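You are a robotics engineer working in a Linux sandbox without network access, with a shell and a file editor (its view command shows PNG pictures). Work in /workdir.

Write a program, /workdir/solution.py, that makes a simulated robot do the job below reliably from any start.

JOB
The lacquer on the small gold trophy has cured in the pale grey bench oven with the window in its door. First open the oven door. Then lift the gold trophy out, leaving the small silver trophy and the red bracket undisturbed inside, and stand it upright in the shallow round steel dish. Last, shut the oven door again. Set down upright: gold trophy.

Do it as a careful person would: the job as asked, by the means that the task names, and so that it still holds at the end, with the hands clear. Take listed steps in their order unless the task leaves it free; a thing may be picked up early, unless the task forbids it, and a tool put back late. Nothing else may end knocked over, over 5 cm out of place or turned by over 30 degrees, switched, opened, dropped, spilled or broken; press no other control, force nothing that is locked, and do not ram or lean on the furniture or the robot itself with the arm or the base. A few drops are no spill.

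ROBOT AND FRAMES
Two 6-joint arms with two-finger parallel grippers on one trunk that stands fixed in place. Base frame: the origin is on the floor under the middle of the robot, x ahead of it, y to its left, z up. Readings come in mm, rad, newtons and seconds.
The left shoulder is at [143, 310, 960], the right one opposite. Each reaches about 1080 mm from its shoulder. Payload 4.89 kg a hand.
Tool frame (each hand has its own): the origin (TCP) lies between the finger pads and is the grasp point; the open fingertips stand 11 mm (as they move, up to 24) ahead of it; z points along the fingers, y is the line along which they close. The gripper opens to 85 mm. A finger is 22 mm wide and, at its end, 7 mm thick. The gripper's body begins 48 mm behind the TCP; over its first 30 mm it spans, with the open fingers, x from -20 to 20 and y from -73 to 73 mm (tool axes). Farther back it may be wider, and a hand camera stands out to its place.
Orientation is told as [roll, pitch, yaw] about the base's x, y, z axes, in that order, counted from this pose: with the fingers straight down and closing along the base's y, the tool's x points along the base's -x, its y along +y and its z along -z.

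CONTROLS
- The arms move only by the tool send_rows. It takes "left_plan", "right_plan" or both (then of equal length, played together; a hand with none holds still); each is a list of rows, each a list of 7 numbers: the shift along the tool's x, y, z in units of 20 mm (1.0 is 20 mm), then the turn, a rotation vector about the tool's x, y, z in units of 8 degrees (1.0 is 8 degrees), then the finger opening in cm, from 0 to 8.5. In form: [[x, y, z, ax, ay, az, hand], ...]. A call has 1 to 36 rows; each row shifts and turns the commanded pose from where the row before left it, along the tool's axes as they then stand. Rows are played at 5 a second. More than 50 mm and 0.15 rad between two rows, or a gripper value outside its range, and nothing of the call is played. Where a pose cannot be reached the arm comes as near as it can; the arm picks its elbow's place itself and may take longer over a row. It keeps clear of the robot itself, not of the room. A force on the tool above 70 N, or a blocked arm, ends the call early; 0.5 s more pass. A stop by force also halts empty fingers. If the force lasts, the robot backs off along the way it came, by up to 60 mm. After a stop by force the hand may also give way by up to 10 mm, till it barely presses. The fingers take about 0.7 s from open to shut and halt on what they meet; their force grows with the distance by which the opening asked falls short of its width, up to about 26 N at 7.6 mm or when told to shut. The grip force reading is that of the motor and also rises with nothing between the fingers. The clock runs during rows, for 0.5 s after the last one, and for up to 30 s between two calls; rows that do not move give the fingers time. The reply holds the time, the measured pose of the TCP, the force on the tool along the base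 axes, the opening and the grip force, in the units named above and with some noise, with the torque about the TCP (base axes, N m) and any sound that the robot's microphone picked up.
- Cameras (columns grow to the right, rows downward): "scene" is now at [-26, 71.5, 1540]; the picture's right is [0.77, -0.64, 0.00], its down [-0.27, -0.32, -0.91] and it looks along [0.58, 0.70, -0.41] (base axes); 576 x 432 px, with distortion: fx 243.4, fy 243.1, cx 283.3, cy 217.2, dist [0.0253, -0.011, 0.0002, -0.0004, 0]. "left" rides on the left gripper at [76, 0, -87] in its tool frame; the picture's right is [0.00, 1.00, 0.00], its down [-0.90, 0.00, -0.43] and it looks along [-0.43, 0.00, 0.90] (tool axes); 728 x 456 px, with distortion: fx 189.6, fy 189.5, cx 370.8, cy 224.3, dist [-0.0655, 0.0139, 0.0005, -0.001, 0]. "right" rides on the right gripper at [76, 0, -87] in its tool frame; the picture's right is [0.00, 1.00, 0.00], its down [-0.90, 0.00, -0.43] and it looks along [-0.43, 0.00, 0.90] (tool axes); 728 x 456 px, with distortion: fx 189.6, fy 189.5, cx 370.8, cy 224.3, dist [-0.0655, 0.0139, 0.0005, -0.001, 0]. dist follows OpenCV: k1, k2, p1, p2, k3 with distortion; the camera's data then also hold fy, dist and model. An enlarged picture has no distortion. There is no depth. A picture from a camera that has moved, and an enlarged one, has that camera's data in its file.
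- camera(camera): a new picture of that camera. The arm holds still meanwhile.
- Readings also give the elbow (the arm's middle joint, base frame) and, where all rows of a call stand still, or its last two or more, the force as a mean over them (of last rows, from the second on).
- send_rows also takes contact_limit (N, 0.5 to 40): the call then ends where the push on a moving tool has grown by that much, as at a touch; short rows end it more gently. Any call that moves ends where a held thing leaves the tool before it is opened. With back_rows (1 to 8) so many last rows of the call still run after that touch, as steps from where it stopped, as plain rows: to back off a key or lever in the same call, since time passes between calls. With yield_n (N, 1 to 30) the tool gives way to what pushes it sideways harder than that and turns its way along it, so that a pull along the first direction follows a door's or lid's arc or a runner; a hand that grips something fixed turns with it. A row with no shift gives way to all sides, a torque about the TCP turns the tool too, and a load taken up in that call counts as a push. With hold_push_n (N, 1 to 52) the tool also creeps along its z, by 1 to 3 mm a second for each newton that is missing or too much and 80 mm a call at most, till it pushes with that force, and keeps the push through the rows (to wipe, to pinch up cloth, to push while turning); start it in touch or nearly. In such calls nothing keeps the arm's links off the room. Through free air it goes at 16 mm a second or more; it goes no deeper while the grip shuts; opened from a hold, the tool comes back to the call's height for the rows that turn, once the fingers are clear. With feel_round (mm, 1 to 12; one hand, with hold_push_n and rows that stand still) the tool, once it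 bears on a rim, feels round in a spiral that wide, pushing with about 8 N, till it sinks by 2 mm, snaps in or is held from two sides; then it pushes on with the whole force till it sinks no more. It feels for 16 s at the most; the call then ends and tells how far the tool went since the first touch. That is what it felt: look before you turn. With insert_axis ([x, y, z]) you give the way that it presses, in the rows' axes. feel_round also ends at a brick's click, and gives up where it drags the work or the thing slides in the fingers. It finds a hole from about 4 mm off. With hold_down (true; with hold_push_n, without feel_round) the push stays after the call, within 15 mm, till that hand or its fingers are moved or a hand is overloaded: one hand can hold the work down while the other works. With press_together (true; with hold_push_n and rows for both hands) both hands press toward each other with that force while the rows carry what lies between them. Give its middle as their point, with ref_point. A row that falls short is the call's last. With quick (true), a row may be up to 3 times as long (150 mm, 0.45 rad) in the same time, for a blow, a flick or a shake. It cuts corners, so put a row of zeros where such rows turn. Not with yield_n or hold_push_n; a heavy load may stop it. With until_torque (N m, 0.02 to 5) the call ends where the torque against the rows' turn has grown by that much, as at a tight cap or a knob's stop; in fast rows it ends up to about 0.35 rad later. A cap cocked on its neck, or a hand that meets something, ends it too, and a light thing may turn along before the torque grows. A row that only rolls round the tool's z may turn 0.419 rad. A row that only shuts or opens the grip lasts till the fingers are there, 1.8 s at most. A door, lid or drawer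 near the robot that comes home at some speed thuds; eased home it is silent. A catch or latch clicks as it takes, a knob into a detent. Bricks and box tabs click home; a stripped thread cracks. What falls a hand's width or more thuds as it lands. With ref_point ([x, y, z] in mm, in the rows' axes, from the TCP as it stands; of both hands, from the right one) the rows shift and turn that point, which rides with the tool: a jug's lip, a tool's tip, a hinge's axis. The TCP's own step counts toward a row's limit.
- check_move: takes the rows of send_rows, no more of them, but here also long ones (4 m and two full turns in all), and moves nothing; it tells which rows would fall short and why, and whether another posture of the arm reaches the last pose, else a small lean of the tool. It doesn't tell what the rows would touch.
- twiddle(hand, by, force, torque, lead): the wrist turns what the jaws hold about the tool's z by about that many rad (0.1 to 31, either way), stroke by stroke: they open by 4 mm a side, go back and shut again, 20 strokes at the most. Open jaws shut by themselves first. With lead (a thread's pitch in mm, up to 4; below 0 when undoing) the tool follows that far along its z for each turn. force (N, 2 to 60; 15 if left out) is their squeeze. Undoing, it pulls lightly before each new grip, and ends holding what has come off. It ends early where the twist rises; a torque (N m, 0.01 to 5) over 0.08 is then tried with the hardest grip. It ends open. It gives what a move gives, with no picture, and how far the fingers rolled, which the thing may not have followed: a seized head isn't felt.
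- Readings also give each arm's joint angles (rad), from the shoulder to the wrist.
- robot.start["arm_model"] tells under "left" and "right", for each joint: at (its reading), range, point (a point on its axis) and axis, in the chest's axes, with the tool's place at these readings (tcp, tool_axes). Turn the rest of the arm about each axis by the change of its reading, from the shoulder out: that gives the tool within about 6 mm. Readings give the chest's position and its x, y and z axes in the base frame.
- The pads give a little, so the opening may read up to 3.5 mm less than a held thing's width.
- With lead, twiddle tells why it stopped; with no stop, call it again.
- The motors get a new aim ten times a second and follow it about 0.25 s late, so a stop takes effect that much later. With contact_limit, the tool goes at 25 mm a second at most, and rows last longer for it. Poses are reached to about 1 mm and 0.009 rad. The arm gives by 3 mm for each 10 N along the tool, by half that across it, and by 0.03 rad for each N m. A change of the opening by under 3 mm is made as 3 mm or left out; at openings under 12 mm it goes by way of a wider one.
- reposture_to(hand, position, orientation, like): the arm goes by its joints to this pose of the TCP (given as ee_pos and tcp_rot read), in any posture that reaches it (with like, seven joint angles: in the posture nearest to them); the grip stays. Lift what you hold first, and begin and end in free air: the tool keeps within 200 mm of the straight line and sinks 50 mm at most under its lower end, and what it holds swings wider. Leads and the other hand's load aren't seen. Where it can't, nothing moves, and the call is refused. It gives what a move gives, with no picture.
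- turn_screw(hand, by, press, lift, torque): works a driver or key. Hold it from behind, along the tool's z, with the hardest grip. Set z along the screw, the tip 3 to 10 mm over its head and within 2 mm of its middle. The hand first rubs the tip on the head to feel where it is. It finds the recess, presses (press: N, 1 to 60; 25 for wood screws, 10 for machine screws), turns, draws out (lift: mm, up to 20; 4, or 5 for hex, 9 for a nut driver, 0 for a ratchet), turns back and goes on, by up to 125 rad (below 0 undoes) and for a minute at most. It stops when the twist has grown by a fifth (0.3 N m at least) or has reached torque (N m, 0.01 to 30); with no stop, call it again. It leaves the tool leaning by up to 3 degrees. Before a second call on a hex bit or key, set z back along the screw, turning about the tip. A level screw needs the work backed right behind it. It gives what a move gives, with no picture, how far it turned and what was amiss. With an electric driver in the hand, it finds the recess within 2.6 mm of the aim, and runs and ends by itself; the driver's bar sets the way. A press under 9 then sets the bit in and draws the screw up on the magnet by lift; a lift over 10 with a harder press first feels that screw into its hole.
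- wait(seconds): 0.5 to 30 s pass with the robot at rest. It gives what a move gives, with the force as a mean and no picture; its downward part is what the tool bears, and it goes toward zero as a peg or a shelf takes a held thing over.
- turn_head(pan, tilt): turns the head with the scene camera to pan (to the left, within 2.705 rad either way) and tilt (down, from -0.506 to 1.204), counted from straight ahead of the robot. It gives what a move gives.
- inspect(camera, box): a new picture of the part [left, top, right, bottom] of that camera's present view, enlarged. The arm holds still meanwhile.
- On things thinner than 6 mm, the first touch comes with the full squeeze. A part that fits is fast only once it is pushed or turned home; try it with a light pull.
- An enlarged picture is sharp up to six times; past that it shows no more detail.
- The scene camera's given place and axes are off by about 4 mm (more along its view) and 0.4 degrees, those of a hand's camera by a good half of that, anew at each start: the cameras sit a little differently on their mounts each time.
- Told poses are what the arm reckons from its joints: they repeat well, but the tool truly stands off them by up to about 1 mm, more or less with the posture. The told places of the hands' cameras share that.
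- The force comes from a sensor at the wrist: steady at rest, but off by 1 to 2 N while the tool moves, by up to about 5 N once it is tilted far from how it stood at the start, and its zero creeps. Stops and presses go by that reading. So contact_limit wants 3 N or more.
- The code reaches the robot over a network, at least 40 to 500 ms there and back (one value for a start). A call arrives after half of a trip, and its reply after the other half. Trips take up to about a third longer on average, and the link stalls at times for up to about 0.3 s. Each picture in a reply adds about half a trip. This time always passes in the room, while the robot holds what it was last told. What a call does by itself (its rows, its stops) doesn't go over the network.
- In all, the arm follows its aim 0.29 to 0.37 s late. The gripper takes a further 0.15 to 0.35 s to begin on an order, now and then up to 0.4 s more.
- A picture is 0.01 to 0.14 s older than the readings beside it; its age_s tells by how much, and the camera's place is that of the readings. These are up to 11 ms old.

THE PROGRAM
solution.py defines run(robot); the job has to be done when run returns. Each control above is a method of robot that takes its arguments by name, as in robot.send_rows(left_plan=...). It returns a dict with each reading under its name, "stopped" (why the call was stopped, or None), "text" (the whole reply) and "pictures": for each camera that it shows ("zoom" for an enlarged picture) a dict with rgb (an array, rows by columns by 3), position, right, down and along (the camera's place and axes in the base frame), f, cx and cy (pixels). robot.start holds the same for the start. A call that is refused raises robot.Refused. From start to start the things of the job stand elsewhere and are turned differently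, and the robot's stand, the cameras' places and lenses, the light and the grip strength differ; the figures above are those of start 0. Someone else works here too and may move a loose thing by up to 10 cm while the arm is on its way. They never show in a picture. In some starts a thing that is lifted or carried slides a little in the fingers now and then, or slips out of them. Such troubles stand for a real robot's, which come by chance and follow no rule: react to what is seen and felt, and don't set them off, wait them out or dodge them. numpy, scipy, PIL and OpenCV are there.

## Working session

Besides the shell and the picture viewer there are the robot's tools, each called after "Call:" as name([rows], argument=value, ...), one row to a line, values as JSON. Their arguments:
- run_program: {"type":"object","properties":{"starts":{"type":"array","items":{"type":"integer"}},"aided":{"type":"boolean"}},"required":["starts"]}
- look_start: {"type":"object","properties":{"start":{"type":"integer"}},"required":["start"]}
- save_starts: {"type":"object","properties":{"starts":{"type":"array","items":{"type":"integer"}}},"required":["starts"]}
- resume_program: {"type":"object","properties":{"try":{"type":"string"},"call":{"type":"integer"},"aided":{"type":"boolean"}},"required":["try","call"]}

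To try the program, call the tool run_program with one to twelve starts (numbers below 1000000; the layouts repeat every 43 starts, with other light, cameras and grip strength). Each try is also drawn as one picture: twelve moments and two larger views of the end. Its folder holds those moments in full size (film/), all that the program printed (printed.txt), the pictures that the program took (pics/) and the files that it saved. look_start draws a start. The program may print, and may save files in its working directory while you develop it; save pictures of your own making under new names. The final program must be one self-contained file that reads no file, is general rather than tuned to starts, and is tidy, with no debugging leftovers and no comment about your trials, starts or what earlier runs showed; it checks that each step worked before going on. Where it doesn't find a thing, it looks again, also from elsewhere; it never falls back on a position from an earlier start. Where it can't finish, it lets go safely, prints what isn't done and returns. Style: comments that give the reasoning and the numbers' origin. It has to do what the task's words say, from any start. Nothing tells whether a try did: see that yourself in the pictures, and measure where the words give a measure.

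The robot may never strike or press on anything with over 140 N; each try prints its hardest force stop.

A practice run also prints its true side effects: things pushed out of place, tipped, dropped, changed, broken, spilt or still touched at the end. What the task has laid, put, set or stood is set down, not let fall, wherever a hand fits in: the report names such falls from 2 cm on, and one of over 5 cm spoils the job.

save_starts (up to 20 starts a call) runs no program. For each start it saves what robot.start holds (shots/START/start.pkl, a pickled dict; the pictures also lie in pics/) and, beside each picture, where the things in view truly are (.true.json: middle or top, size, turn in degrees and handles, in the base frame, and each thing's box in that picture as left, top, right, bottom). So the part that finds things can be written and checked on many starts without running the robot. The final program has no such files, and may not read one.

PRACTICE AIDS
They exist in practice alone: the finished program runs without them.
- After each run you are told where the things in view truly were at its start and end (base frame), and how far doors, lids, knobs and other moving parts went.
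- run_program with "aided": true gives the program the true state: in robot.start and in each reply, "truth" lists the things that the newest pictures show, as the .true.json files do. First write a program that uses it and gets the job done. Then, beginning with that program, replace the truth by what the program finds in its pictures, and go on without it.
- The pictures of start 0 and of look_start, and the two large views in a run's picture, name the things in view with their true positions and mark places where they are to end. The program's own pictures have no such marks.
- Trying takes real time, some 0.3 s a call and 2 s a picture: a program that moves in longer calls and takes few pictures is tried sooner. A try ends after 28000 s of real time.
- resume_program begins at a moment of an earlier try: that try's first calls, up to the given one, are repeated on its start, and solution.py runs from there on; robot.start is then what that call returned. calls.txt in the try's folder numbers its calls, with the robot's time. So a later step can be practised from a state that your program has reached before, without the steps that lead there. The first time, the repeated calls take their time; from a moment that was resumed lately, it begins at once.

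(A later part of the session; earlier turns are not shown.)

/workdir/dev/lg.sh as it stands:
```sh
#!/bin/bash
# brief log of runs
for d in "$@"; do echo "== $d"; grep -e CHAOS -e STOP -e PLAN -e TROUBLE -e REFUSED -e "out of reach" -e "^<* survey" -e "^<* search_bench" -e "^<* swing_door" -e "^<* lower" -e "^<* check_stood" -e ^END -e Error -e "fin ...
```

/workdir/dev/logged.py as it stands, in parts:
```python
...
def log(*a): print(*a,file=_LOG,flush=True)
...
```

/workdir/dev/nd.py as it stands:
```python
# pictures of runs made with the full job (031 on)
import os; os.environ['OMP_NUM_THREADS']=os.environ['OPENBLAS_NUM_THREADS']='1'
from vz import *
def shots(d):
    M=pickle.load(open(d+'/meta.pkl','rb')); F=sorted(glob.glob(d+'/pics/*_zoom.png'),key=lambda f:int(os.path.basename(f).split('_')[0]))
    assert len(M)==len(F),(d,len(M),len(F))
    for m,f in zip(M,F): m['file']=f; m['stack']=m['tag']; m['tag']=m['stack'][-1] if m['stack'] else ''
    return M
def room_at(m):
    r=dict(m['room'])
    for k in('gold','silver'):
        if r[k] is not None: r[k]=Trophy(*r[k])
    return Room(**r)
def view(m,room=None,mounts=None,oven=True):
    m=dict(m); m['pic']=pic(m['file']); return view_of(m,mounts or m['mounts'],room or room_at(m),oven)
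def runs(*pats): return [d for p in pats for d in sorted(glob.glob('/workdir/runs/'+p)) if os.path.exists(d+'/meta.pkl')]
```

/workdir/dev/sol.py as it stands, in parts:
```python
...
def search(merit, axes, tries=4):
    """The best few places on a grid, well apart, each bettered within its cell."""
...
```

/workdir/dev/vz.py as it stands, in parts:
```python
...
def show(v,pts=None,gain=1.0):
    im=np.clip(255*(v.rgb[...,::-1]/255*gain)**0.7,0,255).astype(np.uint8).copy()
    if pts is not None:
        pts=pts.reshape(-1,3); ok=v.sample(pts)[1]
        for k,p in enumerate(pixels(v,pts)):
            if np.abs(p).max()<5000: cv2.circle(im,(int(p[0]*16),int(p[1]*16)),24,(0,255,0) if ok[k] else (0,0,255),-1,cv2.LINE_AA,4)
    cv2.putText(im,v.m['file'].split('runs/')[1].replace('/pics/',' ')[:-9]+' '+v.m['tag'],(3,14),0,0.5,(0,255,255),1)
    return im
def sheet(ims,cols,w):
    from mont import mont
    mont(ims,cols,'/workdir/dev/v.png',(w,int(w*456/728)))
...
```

Call:
run_program(starts=[41,35,6,12,23,10], aided=true)

```text
start 41: the program ran to its end; ended at 490 s after 188 calls; force stops 0; side effects: none; picture: runs/048_start41/film.png
truly, at the start (base frame, mm): curing oven door middle [765.0, 29.0, 1074.0], turned to 0.0 degrees (shut 0.0, open 110.0); trophy middle [859.0, 23.0, 1048.0], turned -126.0 degrees; steel parts dish middle [854.0, -436.0, 913.0], turned -164.0 degrees; trophy middle [983.0, -74.0, 1048.0], turned 91.0 degrees; powdered bracket middle [847.0, 126.0, 1018.0], turned -80.0 degrees; curing oven heat dial middle [768.0, -225.0, 1100.0], turned to 0.0 degrees (shut 0.0, open 90.0)
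truly, at the end (base frame, mm): curing oven door middle [765.0, 29.0, 1074.0], turned to 0.0 degrees (shut 0.0, open 110.0); trophy middle [853.0, -435.0, 956.0], turned -48.0 degrees; steel parts dish middle [854.0, -436.0, 913.0], turned -164.0 degrees; trophy middle [983.0, -74.0, 1048.0], turned 91.0 degrees; powdered bracket middle [847.0, 126.0, 1018.0], turned -80.0 degrees; curing oven heat dial middle [768.0, -225.0, 1100.0], turned to 0.0 degrees (shut 0.0, open 90.0)
truly, parts that move: curing oven door turns from 0 (shut) to 110 (open) degrees: 0 at the start, 0 to 108.6 on the way, 0 at the end; curing oven heat dial turns from 0 (shut) to 90 (open) degrees: 0 at the start, 0 to 0 on the way, 0 at the end; curing oven start button slides from 0 (shut) to 5 (open) mm: -0 at the start, -0 to -0 on the way, -0 at the end; curing oven stop button slides from 0 (shut) to 5 (open) mm: -0 at the start, -0 to -0 on the way, -0 at the end; curing oven fan turns from 0 (shut) to 360 (open) degrees: 0 at the start, 0 to 0 on the way, 0 at the end; paint shaker start button slides from 0 (shut) to 5 (open) mm: -0 at the start, -0 to -0 on the way, -0 at the end; paint shaker stop button slides from 0 (shut) to 5 (open) mm: -0 at the start, -0 to -0 on the way, -0 at the end; shaker cradle slides from -15 (shut) to 15 (open) mm: -0 at the start, -0 to -0 on the way, -0 at the end
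Looking again: the gold trophy slipped out of the fingers.
Looking again: the gold trophy slipped out of the fingers.
Done: the gold trophy stands in the dish and the oven is shut.

start 35: the program ran to its end; ended at 429 s after 150 calls; force stops 0; side effects: none; picture: runs/048_start35/film.png
truly, at the start (base frame, mm): curing oven door middle [815.0, 79.0, 1074.0], turned to 0.0 degrees (shut 0.0, open 110.0); trophy middle [888.0, 118.0, 1048.0], turned 79.0 degrees; steel parts dish middle [776.0, -511.0, 913.0], turned -72.0 degrees; trophy middle [1032.0, 10.0, 1048.0], turned -115.0 degrees; powdered bracket middle [940.0, -23.0, 1018.0], turned 162.0 degrees; curing oven heat dial middle [818.0, -175.0, 1100.0], turned to 0.0 degrees (shut 0.0, open 90.0); curing oven stop button middle [821.0, -200.0, 960.0], slid to -0.0 (shut 0.0, open 5.0); curing oven start button middle [821.0, -150.0, 960.0], slid to -0.0 (shut 0.0, open 5.0)
truly, at the end (base frame, mm): curing oven door middle [815.0, 79.0, 1074.0], turned to -0.0 degrees (shut 0.0, open 110.0); trophy middle [774.0, -508.0, 956.0], turned 52.0 degrees; steel parts dish middle [776.0, -511.0, 913.0], turned -72.0 degrees; trophy middle [1032.0, 10.0, 1048.0], turned -115.0 degrees; powdered bracket middle [940.0, -23.0, 1018.0], turned 162.0 degrees
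truly, parts that move: curing oven door turns from 0 (shut) to 110 (open) degrees: 0 at the start, 0 to 109.1 on the way, -0 at the end; curing oven heat dial turns from 0 (shut) to 90 (open) degrees: 0 at the start, 0 to 0 on the way, 0 at the end; curing oven stop button slides from 0 (shut) to 5 (open) mm: -0 at the start, -0 to -0 on the way, -0 at the end; curing oven start button slides from 0 (shut) to 5 (open) mm: -0 at the start, -0 to -0 on the way, -0 at the end; curing oven fan turns from 0 (shut) to 360 (open) degrees: 0 at the start, 0 to 0 on the way, 0 at the end; paint shaker start button slides from 0 (shut) to 5 (open) mm: -0 at the start, -0 to -0 on the way, -0 at the end; paint shaker stop button slides from 0 (shut) to 5 (open) mm: -0 at the start, -0 to -0 on the way, -0 at the end; shaker cradle slides from -15 (shut) to 15 (open) mm: -0 at the start, -0 to -0 on the way, -0 at the end
Looking again: the gold trophy slipped out of the fingers.
Looking again: the gold trophy slipped out of the fingers.
Done: the gold trophy stands in the dish and the oven is shut.

start 6: the program ran to its end; ended at 524 s after 244 calls; force stops 0; side effects: none; picture: runs/048_start6/film.png
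truly, at the start (base frame, mm): curing oven door middle [865.0, 80.0, 1074.0], turned to 0.0 degrees (shut 0.0, open 110.0); trophy middle [1037.0, 179.0, 1048.0], turned -88.0 degrees; steel parts dish middle [853.0, -378.0, 913.0], turned -113.0 degrees; trophy middle [1029.0, 57.0, 1048.0], turned -92.0 degrees; powdered bracket middle [1110.0, 18.0, 1018.0], turned 55.0 degrees
truly, at the end (base frame, mm): curing oven door middle [865.0, 80.0, 1074.0], turned to 0.0 degrees (shut 0.0, open 110.0); trophy middle [848.0, -380.0, 956.0], turned -134.0 degrees; steel parts dish middle [853.0, -378.0, 913.0], turned -113.0 degrees; trophy middle [1029.0, 57.0, 1048.0], turned -92.0 degrees; powdered bracket middle [1110.0, 18.0, 1018.0], turned 55.0 degrees
truly, parts that move: curing oven door turns from 0 (shut) to 110 (open) degrees: 0 at the start, 0 to 109.2 on the way, 0 at the end; curing oven heat dial turns from 0 (shut) to 90 (open) degrees: 0 at the start, 0 to 0 on the way, 0 at the end; curing oven start button slides from 0 (shut) to 5 (open) mm: -0 at the start, -0 to -0 on the way, -0 at the end; curing oven stop button slides from 0 (shut) to 5 (open) mm: -0 at the start, -0 to -0 on the way, -0 at the end; curing oven fan turns from 0 (shut) to 360 (open) degrees: 0 at the start, 0 to 0 on the way, 0 at the end; axle nuts drawer slides from 0 (shut) to 115 (open) mm: 0 at the start, 0 to 0 on the way, 0 at the end; paint shaker start button slides from 0 (shut) to 5 (open) mm: -0 at the start, -0 to -0 on the way, -0 at the end; paint shaker stop button slides from 0 (shut) to 5 (open) mm: -0 at the start, -0 to -0 on the way, -0 at the end
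Looking again: the trophy does not come to rest where it should.
Done: the gold trophy stands in the dish and the oven is shut.

start 12: the program ran to its end; ended at 405 s after 137 calls; force stops 0; side effects: none; picture: runs/048_start12/film.png
truly, at the start (base frame, mm): curing oven door middle [715.0, 30.0, 1074.0], turned to 0.0 degrees (shut 0.0, open 110.0); trophy middle [782.0, 146.0, 1048.0], turned 137.0 degrees; steel parts dish middle [809.0, -377.0, 913.0], turned 28.0 degrees; trophy middle [874.0, -81.0, 1048.0], turned 37.0 degrees; powdered bracket middle [826.0, 55.0, 1018.0], turned -11.0 degrees; curing oven heat dial middle [718.0, -225.0, 1100.0], turned to 0.0 degrees (shut 0.0, open 90.0); curing oven start button middle [721.0, -200.0, 960.0], slid to -0.0 (shut 0.0, open 5.0); curing oven stop button middle [721.0, -250.0, 960.0], slid to -0.0 (shut 0.0, open 5.0)
truly, at the end (base frame, mm): curing oven door middle [715.0, 30.0, 1074.0], turned to -0.0 degrees (shut 0.0, open 110.0); trophy middle [805.0, -378.0, 956.0], turned 135.0 degrees; steel parts dish middle [809.0, -377.0, 913.0], turned 28.0 degrees; trophy middle [874.0, -81.0, 1048.0], turned 37.0 degrees; powdered bracket middle [826.0, 55.0, 1018.0], turned -11.0 degrees; curing oven heat dial middle [718.0, -225.0, 1100.0], turned to 0.0 degrees (shut 0.0, open 90.0)
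truly, parts that move: curing oven door turns from 0 (shut) to 110 (open) degrees: 0 at the start, 0 to 109.2 on the way, -0 at the end; curing oven heat dial turns from 0 (shut) to 90 (open) degrees: 0 at the start, 0 to 0 on the way, 0 at the end; curing oven start button slides from 0 (shut) to 5 (open) mm: -0 at the start, -0 to -0 on the way, -0 at the end; curing oven stop button slides from 0 (shut) to 5 (open) mm: -0 at the start, -0 to -0 on the way, -0 at the end; curing oven fan turns from 0 (shut) to 360 (open) degrees: 0 at the start, 0 to 0 on the way, 0 at the end; paint shaker start button slides from 0 (shut) to 5 (open) mm: -0 at the start, -0 to -0 on the way, -0 at the end; paint shaker stop button slides from 0 (shut) to 5 (open) mm: -0 at the start, -0 to -0 on the way, -0 at the end; shaker cradle slides from -15 (shut) to 15 (open) mm: -0 at the start, -0 to -0 on the way, -0 at the end
Looking again: the gold trophy slipped out of the fingers.
Done: the gold trophy stands in the dish and the oven is shut.

start 23: the program ran to its end; ended at 338 s after 109 calls; force stops 0; side effects: trophy was let fall 2 cm into its place; picture: runs/048_start23/film.png
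truly, at the start (base frame, mm): curing oven door middle [765.0, 30.0, 1074.0], turned to 0.0 degrees (shut 0.0, open 110.0); trophy middle [974.0, 56.0, 1048.0], turned 114.0 degrees; steel parts dish middle [843.0, -438.0, 913.0], turned 4.0 degrees; trophy middle [914.0, -33.0, 1048.0], turned 98.0 degrees
truly, at the end (base frame, mm): curing oven door middle [765.0, 30.0, 1074.0], turned to -0.0 degrees (shut 0.0, open 110.0); trophy middle [827.0, -429.0, 956.0], turned 112.0 degrees; steel parts dish middle [842.0, -437.0, 913.0], turned 4.0 degrees; trophy middle [914.0, -33.0, 1048.0], turned 98.0 degrees; powdered bracket middle [959.0, 131.0, 1018.0], turned -158.0 degrees; curing oven heat dial middle [768.0, -225.0, 1100.0], turned to 0.0 degrees (shut 0.0, open 90.0)
truly, parts that move: curing oven door turns from 0 (shut) to 110 (open) degrees: 0 at the start, 0 to 109.1 on the way, -0 at the end; curing oven heat dial turns from 0 (shut) to 90 (open) degrees: 0 at the start, 0 to 0 on the way, 0 at the end; curing oven start button slides from 0 (shut) to 5 (open) mm: -0 at the start, -0 to -0 on the way, -0 at the end; curing oven stop button slides from 0 (shut) to 5 (open) mm: -0 at the start, -0 to -0 on the way, -0 at the end; curing oven fan turns from 0 (shut) to 360 (open) degrees: 0 at the start, 0 to 0 on the way, 0 at the end; wing nuts drawer slides from 0 (shut) to 115 (open) mm: 0 at the start, 0 to 0 on the way, 0 at the end; axle nuts drawer slides from 0 (shut) to 115 (open) mm: 0 at the start, 0 to 0 on the way, 0 at the end; dome nuts drawer slides from 0 (shut) to 115 (open) mm: 0 at the start, 0 to 0 on the way, 0 at the end
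Done: the gold trophy stands in the dish and the oven is shut.

start 10: the program ran to its end; ended at 570 s after 192 calls; force stops 0; side effects: none; picture: runs/048_start10/film.png
truly, at the start (base frame, mm): curing oven door middle [765.0, 29.0, 1074.0], turned to 0.0 degrees (shut 0.0, open 110.0); trophy middle [983.0, -85.0, 1048.0], turned 67.0 degrees; steel parts dish middle [653.0, -272.0, 913.0], turned 133.0 degrees; trophy middle [886.0, -49.0, 1048.0], turned -92.0 degrees; powdered bracket middle [906.0, 59.0, 1018.0], turned 37.0 degrees
truly, at the end (base frame, mm): curing oven door middle [765.0, 29.0, 1074.0], turned to 0.0 degrees (shut 0.0, open 110.0); trophy middle [654.0, -271.0, 956.0], turned 96.0 degrees; steel parts dish middle [653.0, -272.0, 913.0], turned 133.0 degrees; trophy middle [886.0, -49.0, 1048.0], turned -92.0 degrees; powdered bracket middle [906.0, 59.0, 1018.0], turned 37.0 degrees; curing oven heat dial middle [768.0, -225.0, 1100.0], turned to 0.0 degrees (shut 0.0, open 90.0)
truly, parts that move: curing oven door turns from 0 (shut) to 110 (open) degrees: 0 at the start, 0 to 109.1 on the way, 0 at the end; curing oven heat dial turns from 0 (shut) to 90 (open) degrees: 0 at the start, 0 to 0 on the way, 0 at the end; curing oven start button slides from 0 (shut) to 5 (open) mm: -0 at the start, -0 to -0 on the way, -0 at the end; curing oven stop button slides from 0 (shut) to 5 (open) mm: -0 at the start, -0 to -0 on the way, -0 at the end; curing oven fan turns from 0 (shut) to 360 (open) degrees: 0 at the start, 0 to 0 on the way, 0 at the end; dome nuts drawer slides from 0 (shut) to 115 (open) mm: 0 at the start, 0 to 0 on the way, 0 at the end; wing nuts drawer slides from 0 (shut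) to 115 (open) mm: 0 at the start, 0 to 0 on the way, 0 at the end; spoke nuts drawer slides from 0 (shut) to 115 (open) mm: 0 at the start, 0 to 0 on the way, 0 at the end
Looking again: the gold trophy slipped out of the fingers.
Done: the gold trophy stands in the dish and the oven is shut.
```

```bash
cd /workdir; dev/lg.sh runs/048_start6 runs/048_start23 | cut -c1-170; for s in 41 35 12 10; do dev/lg.sh runs/048_start$s | grep -e == -e CHAOS -e PLAN -e TROUBLE -e search_bench -e left | cut -c1-170; done
```

```text
== runs/048_start6
< swing_door cpu 3s door 109.0 clicks 0
< survey cpu 7s True gold [184.1 -80.5  96. ] true mid [182.9 -81.1 147.5] silver [ 174.9 -203.    96. ] [ 174.9 -203.1  147.5] bracket [ 257.6 -242.5    0.9]
    plan_fetch PLAN L u y 35 p 14 r 181 h 56 s19 w64 [  60. -130.   96.] 17.2s
CHAOS drop after 200.0 [  41.  -132.6  189.1]
  #64 191s l send n23 cl3 [  42.8 -135.5  188.2] F [-3.7, -2.6, -1.0] w 42.2 STOP touch row 3
  #67 194s l send n24 cl5 [  42.3 -135.2  188.2] F [-4.3, -2.3, 0.4] w 42.2 STOP touch row 1
<< lower cpu 0s True
  #73 202s l send n23 cl3 [  43.  -135.5  188.3] F [-5.6, -1.9, 0.8] w 42.2 STOP touch row 5
  #76 206s l send n24 cl5 [  42.7 -135.3  188.3] F [-3.8, -2.1, -0.2] w 42.2 STOP touch row 1
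<< lower cpu 0s True
  #83 215s l send n23 cl3 [  42.8 -134.5  186.9] F [-4.9, -2.2, 0.8] w 42.2 STOP touch row 4
  #86 219s l send n24 cl5 [  42.5 -134.6  186.8] F [-4.4, -2.3, 0.5] w 42.2 STOP touch row 1
<< lower cpu 0s True
< put_down TROUBLE the trophy does not come to rest where it should
  #92 226s l send n23 cl3 [  43.3 -135.2  186.7] F [-4.7, -2.6, 0.1] w 42.2 STOP touch row 2
  #95 230s l send n24 cl5 [  42.9 -135.   186.7] F [-3.8, -2.7, 0.0] w 42.2 STOP touch row 1
<<< lower cpu 0s True
  #105 243s l send n23 cl3 [  46.5 -132.3  186.9] F [-4.3, -2.7, 0.0] w 41.9 STOP touch row 2
  #108 247s l send n24 cl5 [  46.2 -132.2  186.8] F [-3.4, -2.4, -0.2] w 41.9 STOP touch row 1
<<< lower cpu 0s True
  #115 257s l send n23 cl3 [  46.  -134.6  186.7] F [-4.1, -1.8, 3.0] w 41.9 STOP touch row 3
  #118 261s l send n24 cl5 [  47.1 -135.   187. ] F [-3.8, -2.1, 0.5] w 41.9 STOP touch row 1
<<< lower cpu 0s True
<< put_down TROUBLE the trophy does not come to rest where it should
  #125 274s l send n23 cl3 [  47.1 -248.5  186.3] F [-4.0, -1.9, -0.9] w 41.9 STOP touch row 3
  #128 278s l send n24 cl5 [  46.7 -248.2  186.2] F [-3.5, -1.8, -0.2] w 41.9 STOP touch row 1
<<< lower cpu 0s True
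  #135 287s l send n23 cl3 [  46.6 -251.   186.1] F [-4.6, -1.4, 2.4] w 41.9 STOP touch row 3
  #138 291s l send n24 cl5 [  46.9 -251.5  186. ] F [-3.5, -2.6, -0.5] w 41.9 STOP touch row 1
<<< lower cpu 0s True
  #145 301s l send n25 cl3 [  46.5 -249.5  185.6] F [-4.5, -2.1, 0.3] w 41.9 STOP touch row 2
  #148 305s l send n26 cl5 [  46.2 -249.4  185.5] F [-4.0, -2.3, 0.3] w 41.9 STOP touch row 1
<<< lower cpu 0s True
<< put_down TROUBLE the trophy does not come to rest where it should
  #155 319s l send n23 cl3 [  43.2 -115.7  181.1] F [-4.0, -2.4, -1.7] w 41.3 STOP touch row 5
  #158 323s l send n24 cl5 [  43.2 -115.9  181. ] F [-3.9, -2.5, 0.0] w 41.3 STOP touch row 1
<<< lower cpu 0s True
  #168 335s l send n23 cl3 [  49.4 -114.9  182.1] F [-3.3, -2.9, 0.4] w 41.3 STOP touch row 4
  #171 339s l send n24 cl5 [  49.8 -114.3  182.5] F [-3.0, -3.1, 0.7] w 41.3 STOP touch row 2
<<< lower cpu 0s True
  #178 349s l send n23 cl3 [  49.6 -114.4  181.9] F [-4.9, -3.0, -0.8] w 41.3 STOP touch row 4
  #181 353s l send n24 cl5 [  50.  -114.2  182.2] F [-3.1, -2.4, -0.5] w 41.3 STOP touch row 2
<<< lower cpu 0s True
<< put_down TROUBLE the trophy does not come to rest where it should
  #185 358s l send n36 cl3 [  49.5 -114.5  181.9] F [-3.7, -2.9, 0.4] w 41.3 STOP touch row 3
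  #188 361s l send n36 cl5 [  50.4 -115.   182. ] F [-3.9, -1.5, 0.6] w 41.3 STOP touch row 2
<< lower cpu 0s True
< survey cpu 8s True gold [  53.1 -110.2   96. ] true mid [  52.2 -110.   147.7] silver [ 174.8 -202.9   96. ] [ 175.1 -203.1  147.7] bracket [ 257.8 -242.7    0.9]
    plan_fetch PLAN R u y 23 p 27 r  -0 h 95 s 4 w85 [  -2.5 -636.4    4. ] 6.0s
  #226 454s r send n28 cl3 [  -6.5 -639.3  101.8] F [3.5, -2.3, -0.9] w 42.9 STOP touch row 18
<< lower cpu 0s True
< check_stood cpu 1s None gold [  -3.1 -641.     1.7] true mid [  -6.4 -639.9   55.7]
< swing_door cpu 3s door 0.0 clicks 1
END cpu 89 s, 244 calls
== runs/048_start23
< swing_door cpu 3s door 108.9 clicks 0
< survey cpu 8s True gold [ 222.9 -154.9   96. ] true mid [ 220.7 -156.1  147.8] silver [ 161.4 -243.7   96. ] [ 160.4 -244.9  147.8] bracket [206.9 -80.3   3.5]
    plan_fetch PLAN R u y-11 p 25 r-179 h 54 s 8 w66 [  86.7 -646.9    4. ] 11.5s
CHAOS drop after 15.0 [ 210.6 -150.   163.8]
<< lower cpu 0s False
  #75 221s r send n27 cl3 [  87.  -644.6   64.5] F [4.2, 1.2, -0.9] w 31.9 STOP stopped in row 25 (right hand): the arm was blocked (forearm on something outside); the co
  #78 228s r send n17 cl5 [  87.2 -645.4   62.2] F [3.9, 1.8, -2.6] w 31.9 STOP stopped in row 17 (right hand): the arm was blocked (forearm on something outside); the co
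<< lower cpu 0s True
<< search_bench cpu 9s True gold [  72.7 -640.7    4.2] true mid [  72.1 -640.7   55.8]
< check_stood cpu 11s None gold [  72.7 -640.7    4.2] true mid [  72.1 -640.7   55.8]
< swing_door cpu 3s door 0.0 clicks 1
END cpu 58 s, 109 calls
== runs/048_start41
    plan_fetch PLAN R o y 25 p  1 r  -0 h 76 s 7 w85 [  97.9 -644.     4. ] 7.0s
CHAOS drop after 60.0 [  50.3 -186.3  212.2]
<< carry TROUBLE the gold trophy slipped out of the fingers
< put_down TROUBLE the gold trophy slipped out of the fingers
< search_bench cpu 9s True gold [  -3.  -188.    16.3] ax[-0.99 -0.16 0.05] true mid [ -55.1 -195.7   19.2]
    plan_fetch PLAN R u y -1 p 71 r  -1 h 71 s 8 w67 [  98.1 -642.2    4. ] 6.6s
  #130 320s r send n36  [ -93.2 -201.7   83.2] F [1.3, -0.3, 0.7] w 0.5 STOP stopped in row 13 (right hand): the held thing left the tool; the commanded pose is now the m
<< carry TROUBLE the gold trophy slipped out of the fingers
< put_down TROUBLE the gold trophy slipped out of the fingers
< search_bench cpu 9s True gold [ -25.7 -190.    16.3] ax[-0.96 0.27 0.05] true mid [ -76.1 -174.7   19.2]
    plan_fetch PLAN R u y  0 p 74 r  -1 h 66 s 7 w77 [  98.1 -642.2    4. ] 7.3s
== runs/048_start35
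    plan_fetch PLAN R u y  1 p 26 r   0 h 94 s 3 w85 [ -28.3 -769.2    4. ] 6.4s
  #52 157s r send n22  [  44. -145.  223.] F [-3.0, 0.3, -1.4] w 0.0 STOP stopped in row 7 (right hand): the held thing left the tool; the commanded pose is now the measu
<< carry TROUBLE the gold trophy slipped out of the fingers
< put_down TROUBLE the gold trophy slipped out of the fingers
< search_bench cpu 5s False gold [  44. -145.    0.] true mid [  64.6 -125.4  147.5]
    plan_fetch PLAN R u y  5 p 26 r   0 h 95 s 3 w85 [ -28.4 -769.2    4. ] 6.2s
  #88 258s r send n36  [ -75.7 -339.7  133.6] F [-3.1, -1.3, -1.3] w 16.7 STOP stopped in row 24 (right hand): the held thing left the tool; the commanded pose is now the
<< carry TROUBLE the gold trophy slipped out of the fingers
< put_down TROUBLE the gold trophy slipped out of the fingers
< search_bench cpu 10s True gold [ -58.8 -269.6   -0.4] true mid [ -59.4 -269.1   51.7]
    plan_fetch PLAN R o y 43 p 14 r  -0 h 95 s 2 w85 [ -28.8 -769.1    4. ] 4.2s
== runs/048_start12
    plan_fetch PLAN R o y 47 p -3 r  -0 h 90 s15 w59 [ 103.7 -586.2    4. ] 22.3s
CHAOS drop after 280.0 [ -65.9 -232.   126. ]
<< carry TROUBLE the gold trophy slipped out of the fingers
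< put_down TROUBLE the gold trophy slipped out of the fingers
< search_bench cpu 10s True gold [ -44.4 -218.4   16.3] ax[0.35 0.94 0.05] true mid [ -26.  -170.6   19.1]
    plan_fetch PLAN R u y -2 p 21 r 180 h 59 s11 w54 [ 103.7 -586.1    4. ] 21.6s
== runs/048_start10
    plan_fetch PLAN RBu y-42 p 11 r  -2 h109 s18 w69 [  60. -270.   96.] 72.7s
CHAOS drop after 60.0 [ 199.8 -240.5  220.4]
<< carry TROUBLE the gold trophy slipped out of the fingers
< put_down TROUBLE the gold trophy slipped out of the fingers
    plan_fetch PLAN R u y-36 p 12 r  -1 h110 s19 w52 [  60. -130.   96.] 96.8s
    plan_fetch PLAN R o y 12 p 14 r  -0 h 95 s 2 w85 [-101.7 -480.9    4. ] 5.4s
```

```bash
cd /workdir; grep -A48 "CHAOS" runs/048_start23/log.txt | grep -v -e find_path -e look -e "^>" -e spot_dish -e follow_dish | cut -c1-220; echo; grep -B6 -A22 "CHAOS" runs/048_start6/log.txt | grep -v -e find_path -e look -e "^>" | cut -c1-200
```

```text
CHAOS drop after 15.0 [ 210.6 -150.   163.8]
  #53 160s r send n3  [ 210.7 -150.3  163.9] F [3.7, 1.4, 2.0] w 52.0  
  #54 162s r send n3  [ 210.5 -150.1  164.2] F [3.7, 0.8, 2.3] w 39.1  
  #55 163s r send n3  [ 210.5 -150.1  164.2] F [3.9, 0.9, 2.3] w 39.1  
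  #56 168s r send n5 cl9 [ 188.8 -149.6  165. ] F [3.4, 1.5, 1.9] w 38.9  
  #57 176s r send n36  [ 154.3 -160.7  170. ] F [3.6, 1.7, -0.3] w 38.9  
  #58 184s r send n36  [ 133.8 -154.6  173.6] F [3.6, 0.8, -0.5] w 38.9  
  #59 192s r send n36  [ -70.6 -322.4   94.1] F [3.4, 1.6, -0.3] w 38.9  
  #60 196s r send n12  [ -55.7 -567.7   94.3] F [4.2, 0.9, 0.7] w 42.8  
    fit_hold R u y-11 p 23 r-180 h 53 s 8 w66 plain 0.12 0.3s
<<< check_hold cpu 0s R u y-11 p 25 r-179 h 54 s 8 w66 held [ -49.5 -570.7   36.6] ax[0.00 -0.00 1.00] mid [ -49.3 -570.9   88.6] true [ -65.7 -563.2  120.8]
  #63 200s r send n11  [  85.5 -644.5   92.5] F [3.8, 1.2, -2.5] w 31.9  
    fit_hold R u y-11 p 22 r-181 h 54 s 6 w66 plain 0.19 0.3s
<<< check_hold cpu 0s R u y-11 p 25 r-179 h 54 s 8 w66 held [  90.5 -649.6   34.9] ax[0.00 0.00 1.00] mid [  90.6 -649.6   86.9] true [  74.1 -634.7  121.8]
  #66 wait [1.0, 1.5, -0.7] [3.5, 1.2, -2.3]
  #67 208s r send n27 cl3 [  85.8 -644.6   47.9] F [3.3, 2.1, -1.4] w 31.9  the right forearm leant on something, up to 10 N
<< lower cpu 0s False
  #68 211s r send n7  [  85.5 -644.8   93.9] F [3.6, 1.3, -2.5] w 31.9  the right forearm leant on something, up to 11 N
    fit_hold R u y-11 p 22 r-182 h 55 s 7 w66 plain 0.20 0.3s
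<<< check_hold cpu 0s R u y-11 p 22 r-182 h 55 s 7 w66 held [  89.7 -645.5   36.3] ax[0.00 -0.07 1.00] mid [  89.9 -649.    88.1] true [  74.1 -634.7  122.8]
  #71 214s r send n4  [  82.7 -646.5   93.2] F [3.8, 2.0, -2.0] w 31.9  
    fit_hold R u y-11 p 22 r-180 h 52 s 6 w66 plain 0.18 0.2s
<<< check_hold cpu 0s R u y-11 p 22 r-182 h 55 s 7 w66 held [  87.  -651.5   35.8] ax[-0.00 0.00 1.00] mid [  86.9 -651.4   87.8] true [  71.1 -633.7  120.8]

    fit_hold L u y 35 p 11 r 180 h 66 s18 w64 plain 0.36 0.2s
<<< check_hold cpu 0s L u y 35 p 11 r 180 h 66 s18 w64 held [  55.2 -129.5  106.1] ax[0.03 0.00 1.00] mid [  56.7 -129.4  158.1] true [  54.9 -129.1  148.5]
  #56 178s l send n4 cl9 [  41.  -132.9  188.7] F [-3.8, -2.6, -3.8] w 40.3  
CHAOS drop after 200.0 [  41.  -132.6  189.1]
  #57 180s l send n3  [  40.9 -132.9  188.6] F [-4.1, -2.5, -1.0] w 54.4  
  #58 183s l send n3  [  41.1 -132.8  188.8] F [-3.2, -2.2, -0.3] w 42.2  
  #59 184s l send n3  [  41.1 -132.8  188.8] F [-3.1, -2.3, -0.3] w 42.2  
  #60 187s l send n6  [  42.3 -135.2  188.2] F [-2.6, 4.1, 23.6] w 42.2  
    fit_hold L u y 35 p 16 r 180 h 59 s19 w64 plain 0.20 0.3s
<<< check_hold cpu 0s L u y 35 p 11 r 180 h 66 s18 w64 held [  60.7 -127.1  119.8] ax[-0.03 -0.01 1.00] mid [  59.1 -127.6  171.8] true [  55.9 -128.1  148.5]
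  #63 wait [-2.6, 3.6, 23.9] [2.9, -3.6, -1.2]
  #64 191s l send n23 cl3 [  42.8 -135.5  188.2] F [-3.7, -2.6, -1.0] w 42.2 STOP stopped in row 3 (left hand): the force on the tool changed by as much as was asked; the commanded pose now lies on th
  #65 192s l send n3  [  42.8 -135.3  188.2] F [-4.4, -3.0, -0.3] w 42.2  
  #66 wait [-4.1, -3.2, -0.6] [3.3, -3.4, -1.0]
  #67 194s l send n24 cl5 [  42.3 -135.2  188.2] F [-4.3, -2.3, 0.4] w 42.2 STOP stopped in row 1 (left hand): the force on the tool changed by as much as was asked; the commanded pose now lies on the
  #68 196s l send n3  [  42.3 -135.2  188.2] F [-3.9, -2.1, -0.4] w 42.2  
<< lower cpu 0s True
  #69 197s l send n2  [  42.5 -135.5  188.2] F [0.8, 0.5, 25.0] w 42.2  
```

```bash
cd /workdir; cat > dev/s4.py <<'E'
from nd import *
d='/workdir/runs/'+sys.argv[1]; M=[m for m in shots(d) if m['tag'] in sys.argv[2].split(',')][:int(sys.argv[3])]
ims=[]
for m in M:
    v=view(m); ims.append(show(v)); print(m['n'],m['camera'],m['truth'].get('gold'))
sheet(ims,int(sys.argv[4]) if len(sys.argv)>4 else 2,500)
E
cd dev; python3 s4.py 048_start23 check_hold 4; cat > /tmp/x.sh <<'E'
E
sed -n '44,62p' ../runs/048_start23/calls.txt | tr '\n' ';'; grep -B14 CHAOS ../runs/048_start23/log.txt | grep "#" | cut -c1-150
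```

```text
61 right {'name': 'trophy', 'centre': [696.0, -355.0, 964.0], 'size': [43.0, 43.0, 104.0], 'yaw': 108.0, 'tilt': 4, 'foot_top_z': [910.0, 1018.0]}
62 scene {'name': 'trophy', 'centre': [689.0, -352.0, 1021.0], 'size': [43.0, 43.0, 104.0], 'yaw': 106.0, 'tilt': 16, 'foot_top_z': [963.0, 1080.0]}
64 right {'name': 'trophy', 'centre': [828.0, -423.0, 1021.0], 'size': [43.0, 43.0, 104.0], 'yaw': 76.0, 'tilt': 17, 'foot_top_z': [963.0, 1080.0]}
65 scene {'name': 'trophy', 'centre': [829.0, -423.0, 1022.0], 'size': [43.0, 43.0, 104.0], 'yaw': 76.0, 'tilt': 17, 'foot_top_z': [963.0, 1080.0]}
44 138.6 s inspect;45 141.4 s send_rows;46 141.6 s inspect;47 144.4 s send_rows;48 144.5 s inspect;49 150.2 s send_rows;50 152.2 s send_rows;51 153.9 s send_rows;52 157.7 s send_rows;53 159.5 s send_rows;54 161.5 s send_rows;55 162.8 s send_rows;56 168.5 s send_rows;57 176.5 s send_rows;58 184.5 s send_rows;59 192.5 s send_rows;60 195.7 s send_rows;61 195.8 s inspect;62 196.0 s inspect;  #47 144s r send n4  [ 148.9 -147.5  162.9] F [3.4, 1.2, 1.4] w 66.5  
  #48 look right [0, 0, 728, 456]
  #49 150s r send n19  [ 215.4 -154.2  153.4] F [3.6, 0.7, 1.8] w 66.5  
  #50 152s r send n3  [ 215.3 -154.3  154. ] F [3.7, 1.5, 2.0] w 37.9  
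  #51 154s r send n3 cl9 [ 215.5 -153.5  159.8] F [3.1, 1.0, -1.4] w 37.9  
  #52 158s r send n5 cl9 [ 210.5 -150.2  164. ] F [3.9, 1.7, -0.9] w 37.9  
```

View /workdir/dev/v.png

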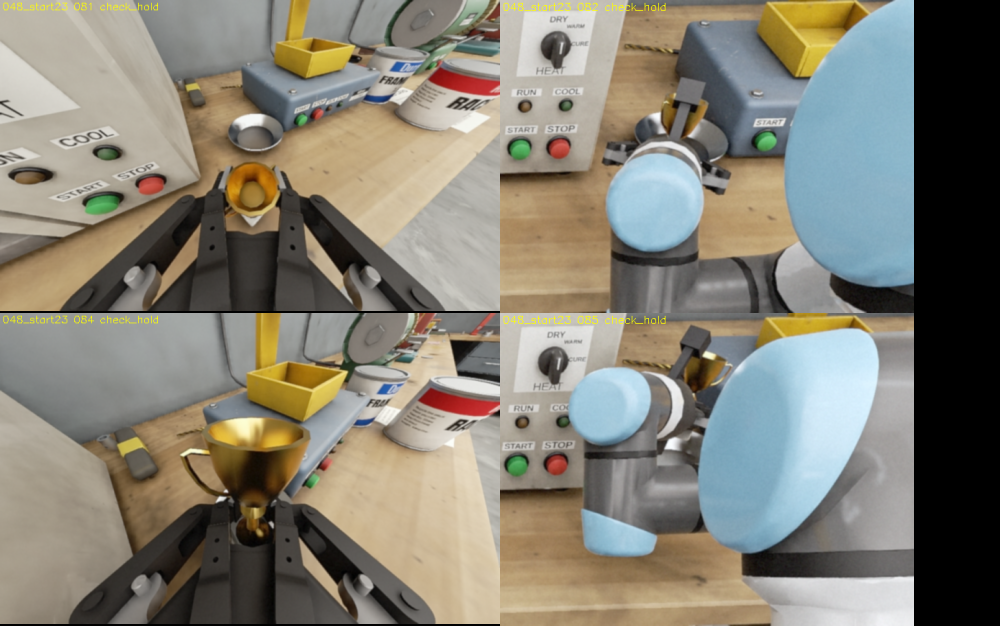

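```bash
cd /workdir; cat > dev/s5.py <<'E'
import re,glob
for d in sorted(glob.glob('/workdir/runs/0[34]*')):
    try: L=open(d+'/log.txt').read().split('\n')
    except: continue
    out=[]; state=None; plan=''
    for i,l in enumerate(L):
        if 'PLAN' in l:
            m=re.search(r'p *(-?\d+) r *(-?\d+) h *(\d+) s *(-?\d+)',l)
            plan='p%s h%s s%s'%(m[1],m[3],m[4]) if m else ''
        if re.match(r'>+ (carry|put_down)',l) and state is None:
            ws=[re.search(r' w (\S+)',x) for x in L[max(0,i-14):i] if ' send ' in x]
            ws=[float(w[1]) for w in ws]; state=[ws[-1]] if ws else None
        if state is not None:
            if 'CHAOS' in l: state.append('C')
            m=re.search(r' send .* w (\S+)',l)
            if m:
                w=float(m[1]); last=[x for x in state if x!='C'][-1]
                if abs(w-last)>0.6: state.append(w)
            if re.match(r'>+ release',l) or re.match(r'< put_down',l): out.append('%s %s'%(plan,'>'.join(map(str,state)))); state=None
    if out: print(d[-11:].replace('_start','/'),' | '.join(out))
E
python3 dev/s5.py
```

```text
/031/1 p26 h92 s4 45.9
/032/0 p29 h88 s11 43.2
/032/3 p30 h105 s12 44.7>44.1
/032/4 p23 h94 s18 47.2>46.0>43.9
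032/46 p30 h106 s11 44.8
032/48 p31 h76 s5 42.5>41.7
/032/5 p24 h86 s6 43.6
032/50 p23 h97 s5 43.3
032/54 p26 h83 s4 42.5>41.1
032/56 p20 h101 s3 46.3
032/59 p11 h74 s18 40.3
/032/6 p14 h58 s19 38.7>37.8 | p27 h97 s3 46.1
/032/7 p23 h97 s5 46.0>26.8>0.0 | p9 h61 s15 36.9>35.9
033/15 p-14 h103 s16 43.9 | p19 h82 s13 41.5>40.4
033/18 p10 h61 s16 40.0>39.3
033/19 p13 h108 s-4 43.2 | p27 h93 s7 46.3
/033/2 p17 h32 s31 28.3>25.2
033/20 p17 h49 s19 37.1 | p33 h98 s7 45.5
033/22 p13 h94 s-2 45.2>43.6 | p34 h91 s6 46.0
033/25 p16 h105 s17 45.5
033/28 p13 h109 s11 46.4>4.3>0.0 | p57 h76 s7 42.9>42.3 | p57 h76 s7 42.3 | p14 h97 s2 44.4
033/29 p27 h54 s11 36.4>35.6
/033/8 p23 h101 s21 44.0>17.2>0.0 | p27 h82 s5 44.4
034/10 p10 h110 s11 46.4 | p10 h110 s11 46.4 | p26 h94 s4 44.4
034/12 p-3 h94 s15 43.2
034/14 p23 h71 s13 39.2>38.4
034/17 p26 h82 s5 44.1>42.9>42.0
/034/2 p18 h31 s31 28.7>27.3>24.1>23.4 | p8 h74 s10 40.9
034/23 p24 h56 s11 38.4
034/28 p14 h106 s9 46.4
/034/9 p23 h89 s7 43.9
/035/1 p26 h92 s4 44.9>C>58.8>0.0 | p14 h91 s2 45.6
035/24 p20 h69 s8 41.1>C>55.1>0.0 | p74 h64 s7 46.2
035/27 p23 h93 s8 46.4>19.2>0.0 | p16 h95 s-3 36.7>0.0 | p14 h96 s2 45.9
/035/3 p33 h101 s13 45.3>C>59.1>0.0 | p6 h61 s9 37.2>0.0 | p7 h66 s9 38.4>12.9>0.0 | p8 h70 s8 39.6
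035/30 p15 h101 s11 44.8>C>58.8>0.0 | p-9 h50 s10 35.6>0.0 | p8 h65 s9 38.0>23.6>0.0 | p9 h64 s9 37.6
035/31 p26 h84 s4 44.9>C>58.5>0.0 | p-4 h65 s10 39.3>38.4 | p74 h64 s7 46.1
035/32 p28 h103 s13 44.5>C>58.4>0.0 | p7 h66 s9 38.1
/035/5 p25 h83 s6 43.2>C>57.2>43.2
036/12 p-3 h96 s15 43.2
036/17 p26 h80 s5 43.2
036/31 p9 h87 s6 44.9
/036/4 p22 h94 s19 46.4>45.1
/036/5 p23 h89 s7 44.3
/036/9 p26 h77 s8 42.8
038/14 p17 h95 s13 42.8>43.6
038/15 p-13 h98 s14 43.9>0.0 | p-11 h92 s10 43.2 | p17 h90 s13 43.2>42.0
038/18 p33 h46 s16 37.2>38.0>36.9
038/29 p12 h94 s2 46.1 | p31 h95 s3 44.8>43.9
/038/8 p24 h99 s22 43.6
040/35 p26 h94 s4 45.1
040/41 p20 h95 s6 44.9
044/25 p17 h104 s19 45.9
044/34 p22 h89 s4 45.6
046/41 p33 h57 s5 39.6>0.0 | p-5 h57 s8 36.3 | p0 h62 s11 37.5 | p-0 h59 s10 30.4>0.0 | p1 h61 s11 37.3>36.3
048/10 p11 h109 s18 46.4>C>60.5>0.0 | p12 h110 s19 46.4 | p14 h95 s2 44.4
048/12 p-3 h90 s15 42.8>C>56.8>0.0 | p21 h59 s11 38.5
048/23 p25 h54 s8 37.9>C>52.0>39.1>42.8>31.9
048/35 p26 h94 s3 45.6>0.0 | p26 h95 s3 43.5>16.7>0.0 | p14 h95 s2 45.1
048/41 p1 h76 s7 43.2>C>57.3>0.0 | p71 h71 s8 42.1>0.5 | p74 h66 s7 44.9
/048/6 p14 h56 s19 38.7>40.3>C>54.4>42.2 | p14 h56 s19 42.2>41.3 | p27 h95 s4 42.9
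```

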